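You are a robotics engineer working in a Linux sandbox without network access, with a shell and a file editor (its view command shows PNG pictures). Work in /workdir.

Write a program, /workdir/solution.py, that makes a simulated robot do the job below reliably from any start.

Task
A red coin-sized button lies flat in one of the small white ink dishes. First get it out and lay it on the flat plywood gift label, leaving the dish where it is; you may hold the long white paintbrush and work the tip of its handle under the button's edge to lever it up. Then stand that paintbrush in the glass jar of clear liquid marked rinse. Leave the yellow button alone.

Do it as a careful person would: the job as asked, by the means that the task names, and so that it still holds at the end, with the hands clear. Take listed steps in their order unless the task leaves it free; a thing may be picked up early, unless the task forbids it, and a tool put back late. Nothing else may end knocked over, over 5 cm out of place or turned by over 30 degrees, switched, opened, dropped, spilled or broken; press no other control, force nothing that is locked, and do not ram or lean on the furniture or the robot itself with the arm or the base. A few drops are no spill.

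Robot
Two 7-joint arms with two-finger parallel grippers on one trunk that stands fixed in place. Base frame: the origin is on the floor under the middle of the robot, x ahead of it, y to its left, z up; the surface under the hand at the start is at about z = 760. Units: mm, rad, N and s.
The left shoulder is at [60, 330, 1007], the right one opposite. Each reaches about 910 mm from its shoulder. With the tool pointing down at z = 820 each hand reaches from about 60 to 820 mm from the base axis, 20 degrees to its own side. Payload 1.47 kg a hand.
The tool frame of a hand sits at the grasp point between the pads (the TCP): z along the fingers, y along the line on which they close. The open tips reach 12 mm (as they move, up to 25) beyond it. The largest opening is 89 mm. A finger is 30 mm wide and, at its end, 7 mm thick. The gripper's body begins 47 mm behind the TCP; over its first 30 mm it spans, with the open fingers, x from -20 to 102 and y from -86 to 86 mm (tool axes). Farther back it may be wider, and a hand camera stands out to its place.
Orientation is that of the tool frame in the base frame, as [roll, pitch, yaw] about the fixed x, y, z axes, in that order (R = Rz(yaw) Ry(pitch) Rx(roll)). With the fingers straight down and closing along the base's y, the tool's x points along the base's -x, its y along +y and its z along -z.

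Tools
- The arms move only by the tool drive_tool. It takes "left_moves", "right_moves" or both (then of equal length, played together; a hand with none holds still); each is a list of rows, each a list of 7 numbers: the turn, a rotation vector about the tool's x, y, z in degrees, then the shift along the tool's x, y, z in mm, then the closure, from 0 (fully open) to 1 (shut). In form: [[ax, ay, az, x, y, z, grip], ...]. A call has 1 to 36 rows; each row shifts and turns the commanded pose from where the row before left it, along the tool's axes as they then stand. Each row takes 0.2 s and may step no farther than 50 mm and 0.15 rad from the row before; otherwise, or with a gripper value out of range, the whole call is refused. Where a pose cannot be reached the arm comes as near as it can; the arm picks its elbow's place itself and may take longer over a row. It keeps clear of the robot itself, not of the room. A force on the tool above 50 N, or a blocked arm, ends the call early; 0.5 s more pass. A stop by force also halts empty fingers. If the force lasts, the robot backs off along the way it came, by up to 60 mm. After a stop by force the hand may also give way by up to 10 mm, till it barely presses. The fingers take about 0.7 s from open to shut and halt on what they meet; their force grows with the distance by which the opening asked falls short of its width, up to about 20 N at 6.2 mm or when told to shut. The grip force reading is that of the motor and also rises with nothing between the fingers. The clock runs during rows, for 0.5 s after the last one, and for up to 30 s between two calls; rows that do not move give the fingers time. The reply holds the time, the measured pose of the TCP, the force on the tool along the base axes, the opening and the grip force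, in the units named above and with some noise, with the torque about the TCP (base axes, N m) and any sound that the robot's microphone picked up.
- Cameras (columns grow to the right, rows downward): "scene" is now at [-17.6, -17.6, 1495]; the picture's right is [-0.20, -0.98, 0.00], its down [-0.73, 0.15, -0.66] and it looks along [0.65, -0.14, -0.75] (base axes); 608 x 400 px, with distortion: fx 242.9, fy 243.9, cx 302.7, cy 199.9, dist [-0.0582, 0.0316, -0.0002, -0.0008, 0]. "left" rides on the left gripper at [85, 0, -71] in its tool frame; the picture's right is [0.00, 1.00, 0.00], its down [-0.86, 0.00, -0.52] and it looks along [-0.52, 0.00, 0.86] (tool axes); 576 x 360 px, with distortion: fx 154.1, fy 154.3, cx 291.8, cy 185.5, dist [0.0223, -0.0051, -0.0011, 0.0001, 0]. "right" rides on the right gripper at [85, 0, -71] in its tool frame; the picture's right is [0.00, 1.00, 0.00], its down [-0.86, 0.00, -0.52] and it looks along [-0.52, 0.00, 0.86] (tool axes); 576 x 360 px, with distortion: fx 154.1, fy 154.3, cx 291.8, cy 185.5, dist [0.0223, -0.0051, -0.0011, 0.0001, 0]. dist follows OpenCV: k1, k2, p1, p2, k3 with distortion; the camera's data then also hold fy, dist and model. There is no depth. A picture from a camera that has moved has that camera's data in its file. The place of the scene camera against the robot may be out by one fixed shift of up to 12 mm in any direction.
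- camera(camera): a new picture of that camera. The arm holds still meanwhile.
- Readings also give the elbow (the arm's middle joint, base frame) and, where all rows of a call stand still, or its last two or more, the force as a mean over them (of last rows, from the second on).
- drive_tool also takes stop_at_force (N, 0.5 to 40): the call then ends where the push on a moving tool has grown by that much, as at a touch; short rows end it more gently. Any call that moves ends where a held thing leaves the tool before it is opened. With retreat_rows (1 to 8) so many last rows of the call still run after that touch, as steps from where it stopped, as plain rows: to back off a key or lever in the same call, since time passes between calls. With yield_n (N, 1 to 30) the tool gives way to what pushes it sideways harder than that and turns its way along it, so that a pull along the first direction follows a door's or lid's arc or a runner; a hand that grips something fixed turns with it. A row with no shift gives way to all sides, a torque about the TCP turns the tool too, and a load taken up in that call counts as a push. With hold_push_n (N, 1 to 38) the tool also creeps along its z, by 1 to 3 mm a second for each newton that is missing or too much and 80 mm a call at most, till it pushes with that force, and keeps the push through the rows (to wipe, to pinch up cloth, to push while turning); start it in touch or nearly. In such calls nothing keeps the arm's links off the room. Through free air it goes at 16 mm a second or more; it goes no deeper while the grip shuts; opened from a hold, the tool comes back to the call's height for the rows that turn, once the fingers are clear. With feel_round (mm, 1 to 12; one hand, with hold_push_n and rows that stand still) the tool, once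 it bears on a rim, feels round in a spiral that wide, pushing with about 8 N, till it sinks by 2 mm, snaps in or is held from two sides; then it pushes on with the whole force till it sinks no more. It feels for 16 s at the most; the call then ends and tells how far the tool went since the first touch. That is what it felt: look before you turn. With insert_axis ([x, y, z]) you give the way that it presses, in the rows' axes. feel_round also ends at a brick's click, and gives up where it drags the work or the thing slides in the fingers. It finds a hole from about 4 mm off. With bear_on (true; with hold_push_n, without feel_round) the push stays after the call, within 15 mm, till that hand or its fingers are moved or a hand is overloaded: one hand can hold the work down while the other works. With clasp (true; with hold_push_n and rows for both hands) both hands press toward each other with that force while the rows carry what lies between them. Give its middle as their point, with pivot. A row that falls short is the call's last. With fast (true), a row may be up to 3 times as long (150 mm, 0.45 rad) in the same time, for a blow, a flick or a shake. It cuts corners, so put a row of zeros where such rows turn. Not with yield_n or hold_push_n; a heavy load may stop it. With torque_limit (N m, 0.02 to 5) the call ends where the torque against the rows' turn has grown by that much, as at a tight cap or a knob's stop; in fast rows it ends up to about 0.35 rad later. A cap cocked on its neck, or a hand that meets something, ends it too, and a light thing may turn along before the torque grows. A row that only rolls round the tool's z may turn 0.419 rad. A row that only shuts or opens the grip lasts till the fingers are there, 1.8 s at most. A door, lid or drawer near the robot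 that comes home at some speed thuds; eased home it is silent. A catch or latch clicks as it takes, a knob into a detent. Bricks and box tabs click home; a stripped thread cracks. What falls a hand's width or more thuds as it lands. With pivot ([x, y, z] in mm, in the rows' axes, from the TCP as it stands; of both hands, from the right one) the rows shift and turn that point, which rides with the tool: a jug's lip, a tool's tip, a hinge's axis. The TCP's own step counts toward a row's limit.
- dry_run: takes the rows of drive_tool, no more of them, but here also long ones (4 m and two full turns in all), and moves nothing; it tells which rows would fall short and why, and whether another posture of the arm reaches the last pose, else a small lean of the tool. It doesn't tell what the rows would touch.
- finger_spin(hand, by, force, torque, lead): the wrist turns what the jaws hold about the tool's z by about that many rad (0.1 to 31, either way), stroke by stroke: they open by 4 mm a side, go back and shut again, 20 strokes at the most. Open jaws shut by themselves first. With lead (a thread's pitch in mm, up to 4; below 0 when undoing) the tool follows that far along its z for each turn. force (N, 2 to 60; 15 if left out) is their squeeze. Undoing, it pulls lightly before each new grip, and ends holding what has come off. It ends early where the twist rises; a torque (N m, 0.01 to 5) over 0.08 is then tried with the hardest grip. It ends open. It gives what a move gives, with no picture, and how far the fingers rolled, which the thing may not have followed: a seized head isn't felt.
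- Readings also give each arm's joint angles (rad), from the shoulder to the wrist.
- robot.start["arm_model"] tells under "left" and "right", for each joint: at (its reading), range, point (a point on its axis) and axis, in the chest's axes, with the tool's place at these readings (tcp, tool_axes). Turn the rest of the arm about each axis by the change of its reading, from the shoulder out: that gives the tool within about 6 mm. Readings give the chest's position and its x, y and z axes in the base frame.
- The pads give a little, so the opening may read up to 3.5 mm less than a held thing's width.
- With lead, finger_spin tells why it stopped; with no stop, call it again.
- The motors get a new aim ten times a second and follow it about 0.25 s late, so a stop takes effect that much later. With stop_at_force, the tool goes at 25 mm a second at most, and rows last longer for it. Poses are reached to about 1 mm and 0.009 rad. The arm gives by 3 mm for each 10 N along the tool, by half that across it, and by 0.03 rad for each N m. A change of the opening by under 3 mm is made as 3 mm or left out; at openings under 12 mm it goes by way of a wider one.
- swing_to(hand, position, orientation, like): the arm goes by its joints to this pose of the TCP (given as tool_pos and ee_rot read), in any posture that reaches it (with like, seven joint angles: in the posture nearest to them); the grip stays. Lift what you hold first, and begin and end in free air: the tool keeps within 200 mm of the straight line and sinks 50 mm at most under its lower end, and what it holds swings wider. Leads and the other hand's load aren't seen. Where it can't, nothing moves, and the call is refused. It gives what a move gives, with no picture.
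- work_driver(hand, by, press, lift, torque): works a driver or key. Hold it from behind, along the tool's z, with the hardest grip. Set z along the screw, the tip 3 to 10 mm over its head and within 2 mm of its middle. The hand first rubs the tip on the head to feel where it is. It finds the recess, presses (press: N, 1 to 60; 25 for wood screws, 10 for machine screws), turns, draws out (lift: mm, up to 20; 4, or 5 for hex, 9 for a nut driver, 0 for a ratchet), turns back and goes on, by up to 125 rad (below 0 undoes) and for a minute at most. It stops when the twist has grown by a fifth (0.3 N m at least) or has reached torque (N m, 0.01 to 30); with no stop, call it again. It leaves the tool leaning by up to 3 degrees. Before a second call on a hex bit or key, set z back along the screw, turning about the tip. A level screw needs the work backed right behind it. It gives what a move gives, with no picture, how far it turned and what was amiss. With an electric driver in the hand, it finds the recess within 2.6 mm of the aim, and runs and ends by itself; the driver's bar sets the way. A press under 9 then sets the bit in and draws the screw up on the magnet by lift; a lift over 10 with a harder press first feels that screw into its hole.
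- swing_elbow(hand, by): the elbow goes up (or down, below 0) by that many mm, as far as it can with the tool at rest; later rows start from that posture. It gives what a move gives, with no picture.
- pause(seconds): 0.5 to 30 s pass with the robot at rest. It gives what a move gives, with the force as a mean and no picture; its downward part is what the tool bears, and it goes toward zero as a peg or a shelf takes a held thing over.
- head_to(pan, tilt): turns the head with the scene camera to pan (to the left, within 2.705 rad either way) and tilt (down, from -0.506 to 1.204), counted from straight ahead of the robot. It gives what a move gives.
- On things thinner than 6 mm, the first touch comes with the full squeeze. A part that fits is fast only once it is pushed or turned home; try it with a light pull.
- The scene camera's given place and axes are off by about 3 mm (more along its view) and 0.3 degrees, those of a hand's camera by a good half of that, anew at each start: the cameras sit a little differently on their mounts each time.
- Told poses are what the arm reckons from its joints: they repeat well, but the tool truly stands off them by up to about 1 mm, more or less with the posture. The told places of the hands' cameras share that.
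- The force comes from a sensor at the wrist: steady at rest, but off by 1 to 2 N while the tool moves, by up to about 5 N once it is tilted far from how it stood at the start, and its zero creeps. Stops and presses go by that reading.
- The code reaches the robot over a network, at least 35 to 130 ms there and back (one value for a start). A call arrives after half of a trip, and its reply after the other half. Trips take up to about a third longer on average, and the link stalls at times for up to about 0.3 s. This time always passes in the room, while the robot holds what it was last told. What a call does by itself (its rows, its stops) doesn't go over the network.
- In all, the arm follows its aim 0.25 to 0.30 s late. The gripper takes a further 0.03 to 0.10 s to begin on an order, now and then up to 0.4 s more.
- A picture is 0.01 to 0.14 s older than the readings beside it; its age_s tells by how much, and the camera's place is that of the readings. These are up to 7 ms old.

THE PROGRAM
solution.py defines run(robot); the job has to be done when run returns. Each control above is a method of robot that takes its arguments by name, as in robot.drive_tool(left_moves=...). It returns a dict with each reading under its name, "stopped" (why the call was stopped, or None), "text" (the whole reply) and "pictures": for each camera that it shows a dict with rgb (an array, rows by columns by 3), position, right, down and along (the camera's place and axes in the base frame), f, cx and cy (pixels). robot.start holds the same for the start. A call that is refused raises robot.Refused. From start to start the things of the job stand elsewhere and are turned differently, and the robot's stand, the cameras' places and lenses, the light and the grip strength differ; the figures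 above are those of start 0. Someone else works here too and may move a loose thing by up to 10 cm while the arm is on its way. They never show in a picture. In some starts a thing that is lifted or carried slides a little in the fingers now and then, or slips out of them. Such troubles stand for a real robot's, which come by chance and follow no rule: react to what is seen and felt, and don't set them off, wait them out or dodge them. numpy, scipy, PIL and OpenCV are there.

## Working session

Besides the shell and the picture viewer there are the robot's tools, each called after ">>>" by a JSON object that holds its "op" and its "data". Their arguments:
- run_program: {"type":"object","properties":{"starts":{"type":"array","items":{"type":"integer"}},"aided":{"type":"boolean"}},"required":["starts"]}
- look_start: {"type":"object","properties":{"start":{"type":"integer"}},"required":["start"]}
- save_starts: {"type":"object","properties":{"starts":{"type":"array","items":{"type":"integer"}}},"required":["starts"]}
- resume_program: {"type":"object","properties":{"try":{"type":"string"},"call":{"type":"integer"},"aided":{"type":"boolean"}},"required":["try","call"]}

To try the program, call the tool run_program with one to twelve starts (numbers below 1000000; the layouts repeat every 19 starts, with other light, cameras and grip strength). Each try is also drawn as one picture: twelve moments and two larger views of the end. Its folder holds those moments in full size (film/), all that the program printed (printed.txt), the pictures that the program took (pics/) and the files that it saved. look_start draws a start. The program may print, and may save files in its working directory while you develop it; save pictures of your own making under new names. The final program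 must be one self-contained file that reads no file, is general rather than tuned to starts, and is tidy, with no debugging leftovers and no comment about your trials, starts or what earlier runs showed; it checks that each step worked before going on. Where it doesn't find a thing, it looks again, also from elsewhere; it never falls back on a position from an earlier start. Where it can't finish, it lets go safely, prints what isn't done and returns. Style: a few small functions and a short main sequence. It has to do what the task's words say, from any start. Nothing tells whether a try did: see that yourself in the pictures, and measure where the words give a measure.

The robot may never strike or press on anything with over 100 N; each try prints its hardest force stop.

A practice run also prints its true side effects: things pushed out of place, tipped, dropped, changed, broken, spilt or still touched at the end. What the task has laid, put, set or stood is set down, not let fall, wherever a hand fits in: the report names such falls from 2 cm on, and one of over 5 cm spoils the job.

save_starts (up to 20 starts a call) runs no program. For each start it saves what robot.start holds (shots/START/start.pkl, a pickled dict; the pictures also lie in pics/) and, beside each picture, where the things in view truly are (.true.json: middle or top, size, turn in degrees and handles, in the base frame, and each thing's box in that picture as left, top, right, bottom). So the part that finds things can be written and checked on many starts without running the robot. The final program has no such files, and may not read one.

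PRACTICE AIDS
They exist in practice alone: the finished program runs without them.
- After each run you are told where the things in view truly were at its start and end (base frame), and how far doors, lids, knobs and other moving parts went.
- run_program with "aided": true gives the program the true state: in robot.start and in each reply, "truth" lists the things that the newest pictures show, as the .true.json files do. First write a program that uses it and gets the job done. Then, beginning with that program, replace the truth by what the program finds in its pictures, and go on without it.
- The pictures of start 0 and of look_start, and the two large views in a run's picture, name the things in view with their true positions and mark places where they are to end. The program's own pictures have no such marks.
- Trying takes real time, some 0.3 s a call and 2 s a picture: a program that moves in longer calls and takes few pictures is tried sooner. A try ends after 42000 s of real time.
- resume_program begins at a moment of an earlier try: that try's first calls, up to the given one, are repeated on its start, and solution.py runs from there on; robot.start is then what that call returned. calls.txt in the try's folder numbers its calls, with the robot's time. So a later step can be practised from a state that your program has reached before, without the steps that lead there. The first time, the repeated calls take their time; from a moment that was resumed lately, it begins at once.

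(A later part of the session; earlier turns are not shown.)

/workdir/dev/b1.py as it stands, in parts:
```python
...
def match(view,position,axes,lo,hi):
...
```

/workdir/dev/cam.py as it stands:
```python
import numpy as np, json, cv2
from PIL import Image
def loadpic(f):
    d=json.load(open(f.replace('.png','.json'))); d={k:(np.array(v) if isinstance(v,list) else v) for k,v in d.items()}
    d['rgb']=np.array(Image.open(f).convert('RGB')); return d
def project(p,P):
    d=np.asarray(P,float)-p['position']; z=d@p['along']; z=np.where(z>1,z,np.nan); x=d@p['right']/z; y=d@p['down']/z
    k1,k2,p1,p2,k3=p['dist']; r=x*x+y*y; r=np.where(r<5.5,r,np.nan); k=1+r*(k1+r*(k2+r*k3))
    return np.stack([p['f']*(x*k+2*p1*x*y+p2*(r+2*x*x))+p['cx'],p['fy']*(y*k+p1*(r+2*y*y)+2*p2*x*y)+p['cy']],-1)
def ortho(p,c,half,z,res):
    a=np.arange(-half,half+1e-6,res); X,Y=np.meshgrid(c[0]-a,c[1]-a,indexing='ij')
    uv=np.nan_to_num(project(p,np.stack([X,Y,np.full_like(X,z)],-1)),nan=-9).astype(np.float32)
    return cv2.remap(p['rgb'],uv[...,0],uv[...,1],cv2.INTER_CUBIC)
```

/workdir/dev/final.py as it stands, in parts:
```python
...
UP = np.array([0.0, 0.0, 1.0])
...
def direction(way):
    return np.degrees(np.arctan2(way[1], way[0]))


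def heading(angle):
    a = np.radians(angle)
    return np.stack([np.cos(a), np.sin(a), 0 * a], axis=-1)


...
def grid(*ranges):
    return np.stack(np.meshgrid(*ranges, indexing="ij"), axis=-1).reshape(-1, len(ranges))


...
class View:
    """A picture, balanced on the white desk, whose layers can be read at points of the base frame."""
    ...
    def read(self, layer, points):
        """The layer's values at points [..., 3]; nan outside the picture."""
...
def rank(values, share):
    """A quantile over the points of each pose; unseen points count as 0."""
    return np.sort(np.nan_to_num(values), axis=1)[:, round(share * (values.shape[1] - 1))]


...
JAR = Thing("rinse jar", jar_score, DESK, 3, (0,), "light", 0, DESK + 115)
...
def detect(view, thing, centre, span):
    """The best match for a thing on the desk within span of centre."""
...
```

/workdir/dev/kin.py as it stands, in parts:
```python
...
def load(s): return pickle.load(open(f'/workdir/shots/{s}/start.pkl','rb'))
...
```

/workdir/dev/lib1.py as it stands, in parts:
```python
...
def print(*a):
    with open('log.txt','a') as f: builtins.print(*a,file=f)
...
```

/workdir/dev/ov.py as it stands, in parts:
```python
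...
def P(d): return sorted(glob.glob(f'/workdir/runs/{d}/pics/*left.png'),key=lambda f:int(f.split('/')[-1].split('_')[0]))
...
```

```bash
cd /workdir && cmp solution.py dev/final.py && echo same && cat solution.py
```

```text
same
"""Lay the red button on the plywood label, then stand the white brush in the rinse jar.

The left hand does the job and finds things with its own camera. Lengths are in mm, angles in degrees.
"""
from collections import namedtuple
from contextlib import suppress

import cv2
import numpy as np
from scipy.ndimage import map_coordinates
from scipy.spatial.transform import Rotation

DESK = 760.0
UP = np.array([0.0, 0.0, 1.0])
CLEAR = DESK + 255      # height of the fingertips for wide looks, above everything
STATIONS = [(540, 15, 30), (340, 220, 15), (380, -20, 30), (540, -140, 30), (460, 220, 30), (380, 300, 0)]  # x, y, lean
TIP = 25.0              # how far the nearly shut fingertips reach beyond the TCP
FULL_OPENING = 89.0
SHOULDER = np.array([60.0, 330.0, 1007.0])
STRETCH = (190, 644)    # the span from shoulder to wrist that the elbow allows
MATCH = 0.42            # the least score that counts as having seen a thing
SLIDE = 15              # the longest way that the button is slid without a new look
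ATTEMPTS = 12


class Setback(Exception):
    """A step did not work."""


def require(condition, complaint):
    if not condition:
        raise Setback(complaint)


# ---------------------------------------------------------------- geometry

def rotation(roll, pitch, yaw):
    return Rotation.from_euler("xyz", [roll, pitch, yaw], degrees=True).as_matrix()


def wrap(angle):
    return (angle + 180) % 360 - 180


def direction(way):
    return np.degrees(np.arctan2(way[1], way[0]))


def heading(angle):
    a = np.radians(angle)
    return np.stack([np.cos(a), np.sin(a), 0 * a], axis=-1)


def at_height(point, z):
    return np.array([point[0], point[1], z], float)


def apart(a, b):
    return np.hypot(a[0] - b[0], a[1] - b[1])


def ring(radius, count=12):
    return radius * heading(np.arange(count) * 360 / count)


def grid(*ranges):
    return np.stack(np.meshgrid(*ranges, indexing="ij"), axis=-1).reshape(-1, len(ranges))


def placed(at, axis, shape):
    """A flat shape's points (along, across), laid out at each of many poses: [pose, point, 3]."""
    return at[:, None] + np.asarray(shape, float) @ np.stack([axis, np.cross(UP, axis)], axis=1)


# ---------------------------------------------------------------- seeing

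def desk_colour(pixels):
    """The colour of the brighter greyish pixels that are not overexposed; plain white where there are hardly any."""
    greyish = (pixels.max(axis=1) < 245) & (pixels.min(axis=1) > 0.75 * pixels.max(axis=1))
    pixels = np.r_[pixels[greyish], np.full((300, 3), 235, np.float32)]
    level = pixels.min(axis=1)
    return np.median(pixels[level >= np.percentile(level, 60)], axis=0)


class View:
    """A picture, balanced on the white desk, whose layers can be read at points of the base frame."""

    def __init__(self, picture, shift=0):
        self.camera, self.origin = picture, np.array(picture["position"]) + shift
        rgb = cv2.GaussianBlur(picture["rgb"].astype(np.float32), (0, 0), 0.6)
        white = desk_colour(rgb[:len(rgb) // 2].reshape(-1, 3))
        ceiling = 252 / white.max()     # makes overexposed pixels white; overexposed plywood stays pale yellow
        r, g, b = cv2.split(np.minimum(rgb / white, ceiling))
        green = (rgb[..., 1] / white[1] - rgb[..., 0] / white[0]) * (rgb[..., 0] < 248)
        plywood = 1 - np.hypot(g / (r + 0.01) - 0.87, b / (r + 0.01) - 0.68) / 0.25
        self.layers = {
            "light": g,
            "dark": np.clip(0.6 - g, 0, None),
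            "red": (r - g - abs(g - b)) / (r + 0.1),
            "tan": np.clip(np.where(r < ceiling, plywood, (g - b) / 0.15), 0, 1),
            "brown": r - b,
            "bristle": np.clip(0.6 - g, 0, None) * np.clip((r - b) / 0.04, 0, 1),
            "pink": r - g,
            "glass": np.clip(green, -0.04, 0.12) * (r > 0.45),
        }

    def read(self, layer, points):
        """The layer's values at points [..., 3]; nan outside the picture."""
        c = self.camera
        x, y, z = ((points - self.origin).reshape(-1, 3) @ np.c_[c["right"], c["down"], c["along"]]).T
        z = np.where(z > 0.4 * np.hypot(x, y), z, np.nan)
        x, y = x / z, y / z
        k1, k2, p1, p2, k3 = c["dist"]
        rr = x * x + y * y
        k = 1 + rr * (k1 + rr * (k2 + rr * k3))
        u = c["cx"] + c["f"] * (x * k + 2 * p1 * x * y + p2 * (rr + 2 * x * x))
        v = c["cy"] + c["fy"] * (y * k + 2 * p2 * x * y + p1 * (rr + 2 * y * y))
        values = map_coordinates(self.layers[layer], np.nan_to_num([v, u], nan=-9), order=1, cval=np.nan)
        return values.reshape(points.shape[:-1])


def rank(values, share):
    """A quantile over the points of each pose; unseen points count as 0."""
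    return np.sort(np.nan_to_num(values), axis=1)[:, round(share * (values.shape[1] - 1))]


def peak(poses, scores, share):
    """The middle of the poses that reach this share of the best score."""
    weights = np.clip(scores - share * scores.max(), 0, None) + 1e-12
    return weights @ poses / weights.sum()


def button_score(view, at, axis):
    """A red disc with no red around it."""
    inside, outside = (view.read("red", at[:, None] + ring(r)) for r in (8.5, 15.5))
    return (rank(inside, 0.1) - rank(outside, 0.8)) / 0.4


def upright_score(view, at, axis):
    """A red disc that stands on its edge along axis, with no red around it."""
    along, up, _ = np.hsplit(ring(9.5), 3)
    inside = view.read("red", at[:, None] + along * axis[:, None] + up * UP)
    return (rank(inside, 0.1) - rank(view.read("red", at[:, None] + ring(17, 36)), 0.97)) / 0.48


def label_score(view, at, axis):
    """A rectangle of plywood with no plywood around it."""
    edge = np.r_[grid([-0.7, -0.35, 0, 0.35, 0.7], [-1, 1]), grid([-1, 1], [-0.3, 0.3])]
    inside, outside = (view.read("tan", placed(at, axis, edge * size)) for size in ((39, 19), (52, 32)))
    return rank(inside, 0.15) - rank(outside, 0.95)


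def jar_score(view, at, axis):
    """A greenish rim above a greenish disc of liquid."""
    rim, beyond = (view.read("glass", at[:, None] + ring(r, 24) + 65 * UP) for r in (31.3, 37))
    liquid, around = (view.read("glass", at[:, None] + ring(r) + 28 * UP) for r in (25, 52))
    tint = rank(liquid, 0.45) - rank(around, 0.6).clip(-0.01)
    return np.clip(rank(rim - beyond, 0.35) / 0.02, 0, None) * np.clip(tint / 0.03, 0, 1)


def dish_score(view, at, axis):
    """A white rim around a darker pool."""
    rim, pool = (view.read("light", at[:, None] + ring(r, 24)) for r in (37.5, 32.5))
    return rank(rim - pool, 0.25) / 0.3


def brush_score(view, at, axis):
    """A white handle, a black ferrule with its middle at the pose, and brown bristles, along axis."""
    def along(layer, places, side=0):
        return view.read(layer, placed(at, axis, [(x, side) for x in places]))
    head = (-17, -8, 0, 8, 17, 27, 35)
    handle = rank(along("light", (-24, -35, -50, -70)), 0)
    sides = np.minimum(rank(along("light", head, 9), 0.6), rank(along("light", head, -9), 0.6))
    contrast = np.minimum(handle, sides) - along("light", head).max(axis=1)
    bristles = along("brown", (25, 29, 33)).mean(axis=1) - along("brown", (-12, 0, 12)).mean(axis=1).clip(-0.02)
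    return np.nan_to_num(np.minimum(contrast, 3 * bristles)) / 0.6


# A thing is sought at its height, on a grid of steps and yaws, where its layer exceeds the cue.
# The fingertips stand at hover for a close look at it, and when they carry it.
Thing = namedtuple("Thing", "name score height step yaws layer cue hover")
BUTTON = Thing("red button", button_score, DESK + 7, 3, (0,), "red", 0.1, DESK + 80)
UPRIGHT = Thing("red button", upright_score, DESK + 13, 2, range(0, 180, 12), "red", 0.1, DESK + 80)
LABEL = Thing("plywood label", label_score, DESK + 3, 6, range(0, 180, 12), "brown", 0.06, DESK + 80)
JAR = Thing("rinse jar", jar_score, DESK, 3, (0,), "light", 0, DESK + 115)
BRUSH = Thing("white brush", brush_score, DESK + 8, 2.5, range(0, 360, 6), "dark", 0.1, DESK + 115)
DISH = Thing("ink dish", dish_score, DESK + 15, 1.5, (0,), "light", 0, None)
Sighting = namedtuple("Sighting", "at yaw score")


def detect(view, thing, centre, span):
    """The best match for a thing on the desk within span of centre."""
    def scores(poses):
        return thing.score(view, np.c_[poses[:, :2], np.full(len(poses), thing.height)], heading(poses[:, 2]))
    steps = np.arange(-span, span + 1, thing.step)
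    spots = grid(centre[0] + steps, centre[1] + steps, [thing.height])
    spots = spots[(spots[:, 0] > 200) & (spots[:, 0] < 880) & (view.read(thing.layer, spots) > thing.cue)]
    if not len(spots):
        return Sighting(centre, 0, 0)
    layers = [np.c_[spots[:, :2], np.full(len(spots), yaw)] for yaw in thing.yaws]
    best = np.concatenate(layers)[np.concatenate([scores(poses) for poses in layers]).argmax()]
    fine = np.linspace(-2, 2, 17)
    poses = best + grid(fine * thing.step, fine * thing.step, fine * 3 if len(thing.yaws) > 1 else [0])
    match = scores(poses)
    x, y, yaw = peak(poses, match, 0.75)
    return Sighting(np.array([x, y, thing.height]), yaw, match.max())


def camera_error(view, position, axes):
    """How far the hand camera sits from its told place (tool axes), by the outline of the open fingertips."""
    outline = np.array([(16, 51, z, 0, 1, 0) for z in (-3, 0, 3, 6)] + [(16, y, 8.8, 0, 0, 1) for y in range(47, 51)])
    points, outward = np.hsplit(np.r_[outline, outline * [1, -1, 1, 1, -1, 1]], 2)
    shifts = grid(*[np.arange(-7, 7.1, 0.4)] * 3)
    inner, outer = (view.read("dark", position + (points + side * outward - shifts[:, None]) @ axes.T)
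                    for side in (-1, 1))
    return peak(shifts, (inner - outer).mean(axis=1), 0.92)


def brush_in_hand(arm):
    """The held brush's tip (tool axes) and its pitch away from the palm, by the three edges along its head."""
    view = arm.view()
    poses = grid(np.arange(-30, 30, 0.25), np.arange(-30, 40, 0.5))

    def point(poses, along, radius=0):
        axis, back = (heading(poses[..., 1] + turn)[..., [0, 2, 1]] for turn in (0, -90))
        return np.array([0, 0, 21.5]) + (poses[..., :1] + along) * axis + radius * back

    def edge(layer, outside, inside, radius):
        low, high = (view.read(layer, arm.position + point(poses, x, radius) @ arm.axes.T) for x in (outside, inside))
        return np.clip(np.nan_to_num(high - low), 0, None)
    ferrule = np.sqrt(edge("dark", 40.5, 43.5, 4.5) * edge("brown", 80.5, 83.5, 4.5))
    match = ferrule * (0.3 + 2 * edge("bristle", 108, 105, 0))
    require(match.max() > 0.1, "the brush sits badly in the hand")
    best = peak(poses, match, 0.8)
    return point(best, 106), best[1]


# ---------------------------------------------------------------- moving

def bearing(point):
    return direction(point - SHOULDER)


def stretch(position, axes):
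    """The span from shoulder to wrist that a pose needs. A pose is (position of the TCP, tool axes)."""
    span = position - 247 * axes[:, 2] - SHOULDER
    along = span @ axes[:, 2]
    return np.hypot(along, np.linalg.norm(span - along * axes[:, 2]) - 76)


def within_reach(position, axes):
    return position - max(0, stretch(position, axes) - STRETCH[1]) * heading(bearing(position))


def lean_for(point, wanted=0):
    """The outward lean of the hand, nearest to the wanted one, with which the fingertips reach a point."""
    for lean in sorted(np.arange(-30, 60, 0.5), key=lambda lean: abs(lean - wanted)):
        axes = rotation(180, -lean, bearing(point))
        if STRETCH[0] < stretch(point - TIP * axes[:, 2], axes) < STRETCH[1] - 1:
            return lean
    raise Setback("a place is out of reach")


def hand_pose(point, turn=0, lean=0):
    """The fingertips at a point, with the camera on the far side of the hand or turned away from there."""
    axes = rotation(0, -lean_for(point, lean), bearing(point)) @ rotation(180, 0, turn)
    return point - TIP * axes[:, 2], axes


class Arm:
    """The left arm with its gripper and camera."""

    def __init__(self, robot):
        self.robot, self.reply = robot, robot.start
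        self.opening = FULL_OPENING
        self.taken_at = None    # the pose at which the thing in the hand was picked up
        self.seen = {}          # where each thing was last known to be
        self.dishes = []        # the dishes that were last seen around the button
        self.pinches = []       # where the fingers have gone for the button so far
        self.camera_error = camera_error(View(robot.start["pictures"]["left"]), self.position, self.axes)

    @property
    def position(self):
        return np.array(self.reply["left_tool_pos"])

    @property
    def axes(self):
        return rotation(*np.degrees(self.reply["left_ee_rot"]))

    @property
    def tips(self):
        return self.position + TIP * self.axes[:, 2]

    @property
    def width(self):
        return self.reply["left_gripper_width"]

    def squeezes(self, force):
        return self.reply["left_finger_force"] > force and self.width > 3

    def view(self):
        return View(self.robot.camera(camera="left")["pictures"]["left"], self.axes @ self.camera_error)

    def rows(self, position, axes, step=30):
        """Rows to a pose that keep within reach and turn the wrist the way its range allows."""
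        def angles(position, axes, twist):
            roll, pitch, yaw = Rotation.from_matrix(axes).as_euler("xyz", degrees=True)
            middle = bearing(position) + twist
            return np.array([roll % 360, pitch, middle + wrap(yaw - middle)])
        start = angles(self.position, self.axes, np.degrees(self.reply["left_joint angles"][6]))
        swing, way = angles(position, axes, 0) - start, position - self.position
        count = int(max(np.linalg.norm(way) / step, abs(swing).sum() / 8)) + 1
        rows, here, frame = [], self.position, self.axes
        for share in np.arange(1, count + 1) / count:
            turned = rotation(*(start + share * swing))
            there = within_reach(self.position + share * way, turned) if share < 1 else position
            turn = Rotation.from_matrix(frame.T @ turned).as_rotvec(degrees=True)
            rows.append(np.r_[turn, frame.T @ (there - here), 1 - self.opening / FULL_OPENING].tolist())
            here, frame = there, turned
        return rows

    def drive(self, rows, **options):
        self.reply = self.robot.drive_tool(left_moves=rows, **options)
        closed_on_nothing = not self.squeezes(4) and self.width < self.opening + 1
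        if self.taken_at is not None and (closed_on_nothing or "left the tool" in str(self.reply["stopped"])):
            self.taken_at = None
            raise Setback("the held thing slipped out")

    def move(self, position, axes, step=30, **options):
        """Head for a pose; tells whether the way was free."""
        rows = self.rows(position, axes, step)
        for first in range(0, len(rows), 36):
            self.drive(rows[first:first + 36], **options)
            if self.reply["stopped"]:
                return False
        return True

    def go(self, position, axes):
        require(self.move(position, axes) and np.linalg.norm(self.position - position) < 10, "the arm fell short")

    def shift(self, by, step=30, **options):
        return self.move(self.position + by, self.axes, step, **options)

    def grip(self, opening):
        self.opening = opening
        self.drive([[0, 0, 0, 0, 0, 0, 1 - opening / FULL_OPENING]])

    def touch(self, depth):
        """Sink slowly until the hand meets something."""
        self.shift(-depth * UP, 0.6, stop_at_force=1.5)

    def land(self, position, axes, height=60):
        """Come down on a pose from above, and go on from there until the hand meets something."""
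        self.go(position + height * UP, axes)
        if self.move(position, axes, 5, stop_at_force=4):
            self.touch(20)

    def rise(self, height):
        """Take the fingertips up to a height, slowly at first."""
        if self.tips[2] < DESK + 15:
            self.shift(14 * UP, 3)
        if self.tips[2] < height:
            self.move(within_reach(self.position + (height - self.tips[2]) * UP, self.axes), self.axes)


# ---------------------------------------------------------------- finding, picking up and setting down

def look_pose(thing, sighting):
    """The hand above a thing: over the brush's balance point, and beside the jar, which a held brush would hide."""
    point = at_height(sighting.at, thing.hover)
    if thing is BRUSH:
        point -= 60 * heading(sighting.yaw)
        return hand_pose(point, np.clip(wrap(sighting.yaw - bearing(point)), -165, 165))
    return hand_pose(point + (100 if thing is JAR else 0) * heading(bearing(point) + 90))


def candidates(arm, thing):
    """Where a thing may be: where it was last, then whatever is most like it from each station."""
    if thing in arm.seen:
        yield arm.seen[thing]
    for x, y, lean in STATIONS:
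        arm.go(*hand_pose(np.array([x, y, CLEAR]), lean=lean))
        yield detect(arm.view(), thing, (x, y), 450)


def find(arm, thing):
    """Hover over a thing and give its place, once a close look has found it right under the hand."""
    for sighting in candidates(arm, thing):
        for _ in range(4):
            if sighting.score < MATCH:
                break
            arm.go(*look_pose(thing, sighting))
            expected, sighting = sighting, detect(arm.view(), thing, sighting.at, 130)
            if sighting.score >= MATCH and apart(sighting.at, expected.at) < 12:
                arm.seen[thing] = sighting
                return sighting
    raise Setback(f"the {thing.name} was not found")


def pick_up(arm, position, axes, width):
    """Land the fingers on both sides of a thing of this width and pinch it; tells whether they have it."""
    arm.land(position, axes)
    surface = arm.position[2]
    # The fingers close in small steps and just clear of the surface, so that they drag no dish along.
    for _ in range(3):
        if arm.position[2] < surface + 0.65:
            arm.shift((surface + 0.9 - arm.position[2]) * UP)
    while arm.opening - 3.1 > width + 0.3 and not arm.squeezes(4):
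        arm.grip(arm.opening - 3.1)
    arm.touch(3)
    while arm.opening > 0 and arm.width > width - 3.5 and not arm.squeezes(12):
        arm.grip(max(arm.opening - 3.1, 0))
    if arm.squeezes(12) and abs(arm.width - width) < 3.5:
        arm.taken_at = arm.position, arm.axes
    else:
        arm.grip(arm.width + 4)
    return arm.taken_at is not None


def let_go(arm):
    arm.taken_at = None
    arm.grip(arm.width + 2.7)


def set_down(arm, position, axes):
    """Lower the held thing until it rests at about this pose, and leave it there."""
    arm.land(position + 10 * UP, axes, 20)
    let_go(arm)
    arm.shift(UP)
    arm.grip(arm.opening + 3.5)
    arm.rise(BUTTON.hover)


def withdraw(arm):
    """Put back what the hand still holds, and take the hand up clear of everything."""
    with suppress(Setback, arm.robot.Refused):
        if arm.taken_at is not None:
            position, axes = arm.taken_at
            arm.rise(DESK + 200)
            arm.go(within_reach(position + 120 * UP, axes), axes)
            set_down(arm, position, axes)
    with suppress(Setback, arm.robot.Refused):
        arm.rise(CLEAR)


# ---------------------------------------------------------------- making room for the fingers

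def dishes_near(view, point):
    sightings = [detect(view, DISH, point + corner, 38) for corner in grid([-37, 37], [-37, 37], [0])]
    return [dish.at for dish in sightings if dish.score >= MATCH]


def platform_near(view, point):
    """Points on the pink stamping platform, if that stands beside the point."""
    around = at_height(point, DESK + 16) + np.concatenate([ring(radius, 36) for radius in (21, 25, 29)])
    pink = view.read("pink", around) > 0.18
    return around[pink & (pink.mean() < 0.5)]


def footprint(sighting, along, across):
    return placed(sighting.at[None], heading(sighting.yaw)[None], grid(along, across))[0]


def obstacles_near(arm, button, brush):
    """Points on the things that may be in the fingers' way at the button, over which the hand hovers."""
    view = arm.view()
    dishes = dishes_near(view, button)
    arm.dishes = dishes or arm.dishes
    edges = [dish + ring(35, 72) for dish in dishes] or [platform_near(view, button)]
    return np.concatenate(edges + [footprint(brush, range(-182, 45, 3), [0]), arm.seen[JAR].at + ring(36, 72)])


def room(spot, obstacles):
    return np.hypot(*(obstacles - spot)[:, :2].T).min()


def roomier_spot(spot, obstacles):
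    """The spot itself if the fingers have room round a button there, or else a short way on toward more room."""
    if room(spot, obstacles) < 31:
        for _ in range(SLIDE):
            if room(spot, obstacles) < 34.3:
                spot = max(spot + ring(1, 36), key=lambda step: room(step, obstacles))
    return spot


def slide(arm, point, way, in_dish=False):
    """Drag the button along under the shut fingertips, which reach only a little behind and beside the point.

    In a dish only their edge presses, on the button's middle, since a button that tips takes the dish along.
    """
    point = at_height(point, DESK + 20)
    if in_dish:
        position, axes = hand_pose(point, lean=32)
        position += 15 * axes[:, 0]
    else:
        point += 7 * heading(direction(way))
        position, axes = hand_pose(point, wrap(2 * (direction(way) - bearing(point))) / 2, lean_for(point + way))
    arm.grip(0)
    arm.land(position, axes)
    if arm.tips[2] - 15 * arm.axes[2, 0] < DESK + 13.5:
        arm.shift(way, 2, hold_push_n=2.5)
    arm.rise(BUTTON.hover)


def topple(arm, brush):
    """Tip the button over, toward the side with more room, where it stands on its edge."""
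    button = arm.seen[BUTTON] = find(arm, UPRIGHT)
    obstacles = obstacles_near(arm, button.at, brush)
    way = max(heading(button.yaw + np.array([-90, 90])), key=lambda way: room(button.at + 18 * way, obstacles))
    point = at_height(button.at - 16 * way, DESK + 19)
    position, axes = hand_pose(point, wrap(2 * (button.yaw - bearing(point))) / 2)
    arm.grip(0)
    arm.go(position + 60 * UP, axes)
    if arm.move(position, axes, 5, stop_at_force=3) or arm.tips[2] < DESK + 24:
        arm.shift(18 * way, 3, stop_at_force=3)
    arm.rise(BUTTON.hover)


def lies_flat(arm, button):
    return button.score > 0.75 * detect(arm.view(), UPRIGHT, button.at, 15).score


def flat_button(arm, brush):
    """Where the button lies; one that has come to stand on its edge is first tipped over."""
    with suppress(Setback):
        button = arm.seen[UPRIGHT] = find(arm, BUTTON)
        if lies_flat(arm, button):
            return button.at
    topple(arm, brush)
    return find(arm, BUTTON).at


def free_button(arm):
    """Find the button; slide it on while something is in the fingers' way, or pinches there have not held."""
    label = find(arm, LABEL)
    plywood = footprint(label, range(-45, 46, 2), range(-25, 26, 2))
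    find(arm, JAR)
    for _ in range(6):
        brush = find(arm, BRUSH)
        button = goal = flat_button(arm, brush)
        obstacles = obstacles_near(arm, button, brush)
        if room(button, plywood) > 2:
            obstacles = np.r_[obstacles, plywood]
            if sum(apart(button, pinch) < SLIDE for pinch in arm.pinches) > 1:
                goal = button + SLIDE * heading(direction(label.at - button))
        goal = roomier_spot(goal, obstacles)
        if apart(goal, button) < 2.5:
            return button
        slide(arm, button, goal - button, in_dish=any(apart(button, dish) < 30 for dish in arm.dishes))
    return find(arm, BUTTON).at


def grip_offset(arm, brush):
    """How far ahead of the brush's balance point the fingers clear the dishes, and the knuckles the jar."""
    for offset in (0, 30, -30, 60, -60, -90):
        fingers, knuckles = (footprint(brush, offset + np.arange(-75, -44, 5), [-half, half]) for half in (21, 52))
        if min([room(dish, fingers) for dish in arm.dishes] + [room(arm.seen[JAR].at, np.r_[fingers, knuckles])]) > 41:
            return offset
    raise Setback("there is no room to take the brush")


# ---------------------------------------------------------------- the button

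def button_pose(point, turn, lean):
    """A leaning hand holds the button toward the low corners of its fingers."""
    return hand_pose(point + np.clip(lean, -7, 7) * heading(bearing(point)), turn, lean)


def carry_button(arm, turn, lean):
    """Carry the button over the label; low, so that it cannot fall far, unless the jar stands by the way."""
    label = arm.seen[LABEL]
    low = room(arm.seen[JAR].at, np.linspace(arm.tips, label.at, 50)) > 80
    height = DESK + 33 if low else BUTTON.hover
    arm.rise(height)
    arm.go(*button_pose(at_height(label.at, height), turn, lean))
    plywood = arm.view().read("tan", footprint(label, range(-40, 41, 5), range(-20, 21, 5))[None])
    return label if rank(plywood, 0.5)[0] > 0.3 else find(arm, LABEL)


def lay_button(arm):
    """Pinch the button by its edge, now and then from another side, and lay it on the label."""
    button = at_height(free_button(arm), DESK + 18)
    arm.pinches.append(button)
    lean = lean_for(button)
    turn = 90 if lean == 0 and len(arm.pinches) % 3 == 0 else 0
    arm.grip(31)
    require(pick_up(arm, *button_pose(button, turn, lean), 24), "the button could not be picked up")
    label = arm.seen[BUTTON] = carry_button(arm, turn, lean)
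    set_down(arm, *button_pose(label.at, turn, lean))
    label, button = find(arm, LABEL), find(arm, BUTTON)
    require(apart(label.at, button.at) < 13 and lies_flat(arm, button), "the button does not lie flat on the label")


# ---------------------------------------------------------------- the brush

def take_brush(arm):
    """Pick the brush up at its balance point; if there is no room there, first lay it farther along."""
    for _ in range(3):
        arm.grip(26.5)
        brush = find(arm, BRUSH)
        way = grip_offset(arm, brush) * heading(brush.yaw)
        position, axes = look_pose(BRUSH, brush._replace(at=brush.at + way))
        require(pick_up(arm, position + (DESK + 18 - BRUSH.hover) * UP, axes, 9), "the brush could not be picked up")
        if not way.any():
            del arm.seen[BRUSH]
            return
        arm.rise(DESK + 20)
        set_down(arm, arm.taken_at[0] + way, axes)
    raise Setback("the brush could not be laid clear")


def jar_poses(jar, tip, pitch, roll, azimuth):
    """The poses with the held brush, bristles down and slanting toward azimuth: beside, above and in the jar."""
    axes = rotation(180 + roll, 57, azimuth) @ rotation(0, pitch, 0)
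    return [(jar + out * heading(azimuth) + up * UP - axes @ tip, axes) for out, up in ((-110, 90), (3, 90), (20, 8))]


def jar_approach(arm, jar, tip, pitch):
    """The roll and azimuth for the brush that suit the arm best."""
    def strain(way):
        stretches = [stretch(*pose) for pose in jar_poses(jar, tip, pitch, *way)]
        return abs(way[0]) + 0.2 * abs(way[1] - bearing(jar) + 90) + 5 * max(0, max(stretches) - 620)
    for way in sorted(grid(range(-60, 61, 20), bearing(jar) + np.arange(-140, 141, 20)), key=strain)[:20]:
        routes = (arm.rows(*pose) for pose in jar_poses(jar, tip, pitch, *way)[:2])
        if all("short" not in arm.robot.dry_run(left_moves=rows[:36])["text"] for rows in routes):
            return way
    raise Setback("the jar is out of reach")


def brush_stands(view, jar, azimuth):
    """Whether the black ferrule shows in the upper middle of the jar."""
    window = jar + grid(range(36, 61, 2), range(-9, 10)) @ np.array([UP, heading(azimuth + 90)])
    return rank(view.read("dark", window[None]), 0.9)[0] > 0.16


def stand_brush(arm):
    """Take the brush, lower its bristles to the jar's floor and let it lean on the rim."""
    take_brush(arm)
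    arm.rise(BRUSH.hover)
    jar = find(arm, JAR).at
    tip, pitch = brush_in_hand(arm)
    roll, azimuth = jar_approach(arm, jar, tip, pitch)
    arm.go(*jar_poses(jar, tip, pitch, roll, azimuth)[0])
    _, above, inside = jar_poses(jar, *brush_in_hand(arm), roll, azimuth)
    with suppress(Setback):     # a brush that slips out now may still come to stand in the jar
        arm.go(*above)
        arm.move(*inside, 8, stop_at_force=3)
    require(arm.taken_at is None or arm.position[2] < inside[0][2] + 15, "the brush did not go into the jar")
    let_go(arm)
    arm.grip(30)
    arm.shift(-70 * arm.axes[:, 2])
    require(brush_stands(arm.view(), jar, azimuth), "the brush does not stand in the jar")


# ---------------------------------------------------------------- the job

def achieve(step, arm):
    """Try a step until it has worked; tells whether it has."""
    for _ in range(ATTEMPTS):
        try:
            step(arm)
            return True
        except (Setback, arm.robot.Refused) as setback:
            print(f"Setback: {setback}.")
            withdraw(arm)
    return False


def run(robot):
    arm = Arm(robot)
    robot.swing_to(hand="right", position=[200, -600, 1080], orientation=[np.pi, 0, np.pi / 2],
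                   like=robot.start["right_joint angles"])
    if not achieve(lay_button, arm):
        print("Not done: the button is not on the label, and the brush is not in the jar.")
    elif not achieve(stand_brush, arm):
        print("Not done: the brush is not in the jar.")
    withdraw(arm)
```

```bash
cd /workdir; cat dev/ov.py; ls runs/048_start139/pics | head -60; ls runs/048_start160/pics
```

```text
import glob,sys
from cam import loadpic
from final import *
np.set_printoptions(precision=2,suppress=True,linewidth=220)
def P(d): return sorted(glob.glob(f'/workdir/runs/{d}/pics/*left.png'),key=lambda f:int(f.split('/')[-1].split('_')[0]))
def px(p,pt):
    v=View(p); v.layers.update({k:p['rgb'][...,i].astype(np.float32) for i,k in enumerate('RGB')})
    return [int(np.nan_to_num(np.nanmedian(v.read(k,pt+ring(12))))) for k in 'RGB']
if __name__=='__main__':
  import warnings; warnings.simplefilter('ignore')
  L=np.array([449,-19,763.]);J=np.array([392,111,760.])
  for f in P('037_start108')[:46]:
    p=loadpic(f); v=View(p); c=np.array(p['position'])
    print(f[-12:-9],c.astype(int),int(p['rgb'].mean()),f"{(p['rgb'][:180].max(axis=2)>=247).mean():.2f}",px(p,L),f"L{detect(v,LABEL,L,12).score:.2f} J{detect(v,JAR,J,12).score:.2f}",end=' | ' if int(f[-12:-9])%2 else '\n')
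000_left.json
000_left.png
000_right.json
000_right.png
000_scene.json
000_scene.png
004_left.json
004_left.png
006_left.json
006_left.png
008_left.json
008_left.png
011_left.json
011_left.png
013_left.json
013_left.png
015_left.json
015_left.png
018_left.json
018_left.png
020_left.json
020_left.png
023_left.json
023_left.png
024_left.json
024_left.png
025_left.json
025_left.png
042_left.json
042_left.png
054_left.json
054_left.png
056_left.json
056_left.png
059_left.json
059_left.png
061_left.json
061_left.png
063_left.json
063_left.png
064_left.json
064_left.png
068_left.json
068_left.png
086_left.json
086_left.png
087_left.json
087_left.png
092_left.json
092_left.png
099_left.json
099_left.png
104_left.json
104_left.png
106_left.json
106_left.png
109_left.json
109_left.png
111_left.json
111_left.png
000_left.json
000_left.png
000_right.json
000_right.png
000_scene.json
000_scene.png
004_left.json
004_left.png
006_left.json
006_left.png
008_left.json
008_left.png
011_left.json
011_left.png
013_left.json
013_left.png
016_left.json
016_left.png
018_left.json
018_left.png
021_left.json
021_left.png
022_left.json
022_left.png
023_left.json
023_left.png
039_left.json
039_left.png
052_left.json
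052_left.png
054_left.json
054_left.png
055_left.json
055_left.png
059_left.json
059_left.png
077_left.json
077_left.png
078_left.json
078_left.png
084_left.json
084_left.png
091_left.json
091_left.png
```

```bash
cd /workdir && sed -n 85,112p runs/048_start139/calls.txt | cut -c1-140; cat runs/048_start139/printed.txt | head -5; cat dev/cam.py | head -40
```

```text
85 129.0 s drive_tool
86 129.0 s camera
87 133.4 s drive_tool
88 133.4 s camera
89 136.2 s drive_tool
90 136.2 s camera
91 139.5 s drive_tool
92 139.5 s camera
93 144.2 s drive_tool
94 144.3 s camera
95 150.1 s drive_tool
96 150.1 s camera
97 155.1 s drive_tool
98 155.1 s camera
99 156.2 s drive_tool
100 159.2 s drive_tool
101 159.2 s camera
102 163.6 s drive_tool
103 163.7 s camera
104 166.3 s drive_tool
105 166.3 s camera
106 169.6 s drive_tool
107 169.6 s camera
108 174.3 s drive_tool
109 174.3 s camera
110 180.8 s drive_tool
111 180.9 s camera
112 185.7 s drive_tool
Setback: the brush does not stand in the jar.
Setback: the white brush was not found.
Setback: the white brush was not found.
Setback: the white brush was not found.
Setback: the white brush was not found.
import numpy as np, json, cv2
from PIL import Image
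def loadpic(f):
    d=json.load(open(f.replace('.png','.json'))); d={k:(np.array(v) if isinstance(v,list) else v) for k,v in d.items()}
    d['rgb']=np.array(Image.open(f).convert('RGB')); return d
def project(p,P):
    d=np.asarray(P,float)-p['position']; z=d@p['along']; z=np.where(z>1,z,np.nan); x=d@p['right']/z; y=d@p['down']/z
    k1,k2,p1,p2,k3=p['dist']; r=x*x+y*y; r=np.where(r<5.5,r,np.nan); k=1+r*(k1+r*(k2+r*k3))
    return np.stack([p['f']*(x*k+2*p1*x*y+p2*(r+2*x*x))+p['cx'],p['fy']*(y*k+p1*(r+2*y*y)+2*p2*x*y)+p['cy']],-1)
def ortho(p,c,half,z,res):
    a=np.arange(-half,half+1e-6,res); X,Y=np.meshgrid(c[0]-a,c[1]-a,indexing='ij')
    uv=np.nan_to_num(project(p,np.stack([X,Y,np.full_like(X,z)],-1)),nan=-9).astype(np.float32)
    return cv2.remap(p['rgb'],uv[...,0],uv[...,1],cv2.INTER_CUBIC)
```

View /workdir/runs/048_start139/pics/099_left.png

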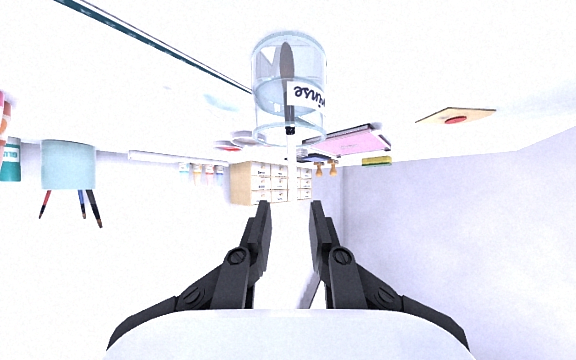

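View /workdir/runs/048_start160/pics/055_left.png

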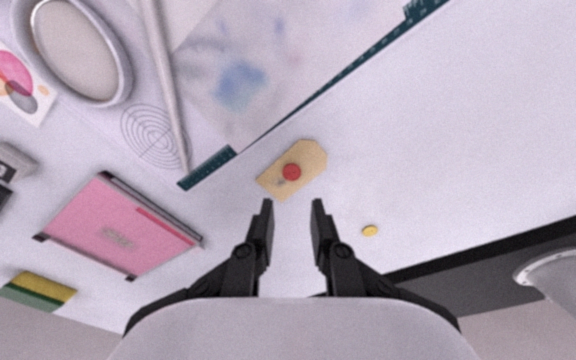

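```bash
cd /workdir/dev && cat > bs.py <<'EOF'
import warnings; warnings.simplefilter('ignore')
from ov import *
import json, re, os
from PIL import Image
d='048_start139'
p=loadpic(f'/workdir/runs/{d}/pics/099_left.png')
print({k:v for k,v in p.items() if k!='rgb'})
print(os.listdir(f'/workdir/runs/{d}'))
Image.fromarray(p['rgb'][10:190,230:350][::-1,::-1]).resize((720,1080),Image.BICUBIC).save('/workdir/dev/z139.png')
EOF
python bs.py; ls /workdir/runs | tail -30; ls /workdir/runs/048_start139/pics | sed -n 55,75p
```

```text
{'position': array([408.1, -55.5, 867.7]), 'right': array([-0.74,  0.67,  0.  ]), 'down': array([ 0.  , -0.01,  1.  ]), 'along': array([0.67, 0.74, 0.  ]), 'f': 154.1, 'cx': 291.8, 'cy': 185.5, 'fy': 154.3, 'dist': array([ 0.02, -0.01, -0.  ,  0.  ,  0.  ]), 'model': 'radial', 'age_s': 0.044}
['film', 'calls.txt', 'solution.py', 'printed.txt', 'pics', 'film.png']
041_start138
042_start138
043_start138
044_start138
045_start105
046_start105
047_start138
047_start139
047_start140
047_start141
047_start142
047_start143
047_start144
047_start145
047_start146
047_start147
047_start148
047_start149
048_start139
048_start150
048_start151
048_start152
048_start153
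048_start154
048_start155
048_start156
048_start157
048_start158
048_start159
048_start160
106_left.json
106_left.png
109_left.json
109_left.png
111_left.json
111_left.png
114_left.json
114_left.png
116_left.json
116_left.png
119_left.json
119_left.png
122_left.json
122_left.png
125_left.json
125_left.png
127_left.json
127_left.png
129_left.json
129_left.png
132_left.json
```

View /workdir/dev/z139.png

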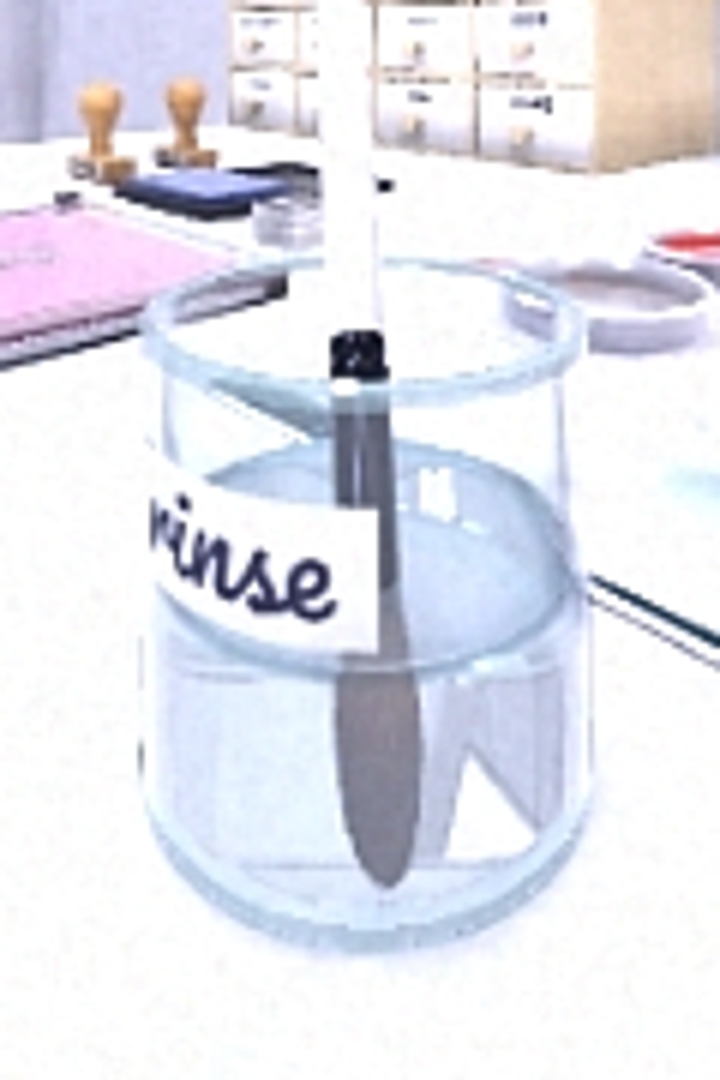

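```bash
cd /workdir/dev && cat > bs.py <<'EOF'
import warnings; warnings.simplefilter('ignore')
from ov import *
import json, re, os, pickle
out=[]
for d in sorted(os.listdir('/workdir/runs')):
    if not re.match(r'0(3[6-9]|40|47|48)_',d): continue
    fs=P(d)
    meta=[json.load(open(f.replace('.png','.json'))) for f in fs]
    for i,m in enumerate(meta):
        if i>3 and m['position'][2]<900 and abs(m['along'][2])<0.45 and i>=3 and abs(meta[i-1]['along'][2])<0.6:
            # jar look: i-3 (find jar), i-2 (brush_in_hand), i-1 (beside)
            p=loadpic(fs[i-2]); v=View(p)
            c=np.array(p['position'])
            s=detect(v,JAR,c,220)
            out.append((d,fs[i],s.at,s.score,fs[i-1]))
            break
pickle.dump(out,open('bs.pkl','wb'))
print(len(out))
print([ (o[0],round(o[3],1)) for o in out if o[3]<0.42])
EOF
time python bs.py
```

```text
57
[]
real	0m8.762s
user	0m15.275s
sys	0m0.937s
```

```bash
cd /workdir/dev && cat > bs2.py <<'EOF'
import warnings; warnings.simplefilter('ignore')
from ov import *
import pickle
from PIL import Image, ImageDraw
out=pickle.load(open('bs.pkl','rb'))
tiles=[]
for d,f,jar,sc,fb in out:
    p=loadpic(f); v=View(p); az=direction(jar-p['position'])
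    B=np.array([UP,heading(az+90)])
    window = jar + grid(range(36, 61, 2), range(-9, 10)) @ B
    old=rank(v.read("dark", window[None]), 0.9)[0]
    big = (jar + grid(range(90,-21,-1), range(40,-41,-1)) @ B).reshape(111,81,3)
    g=np.nan_to_num(v.read('light',big))
    t=Image.fromarray(np.clip(g*220,0,255).astype(np.uint8)).resize((122,166)).convert('RGB')
    dr=ImageDraw.Draw(t); dr.text((2,2),f"{d[:3]}/{d[9:]} {old:.2f}",fill=(255,0,0))
    dr.rectangle([ (40-9)*1.5,(90-60)*1.5,(40+9)*1.5,(90-36)*1.5],outline=(0,255,0))
    tiles.append(t)
W=12
im=Image.new('RGB',(122*W,166*((len(tiles)+W-1)//W)))
for i,t in enumerate(tiles): im.paste(t,(122*(i%W),166*(i//W)))
im.save('bs.png')
EOF
python bs2.py
```

```text
(no output)
```

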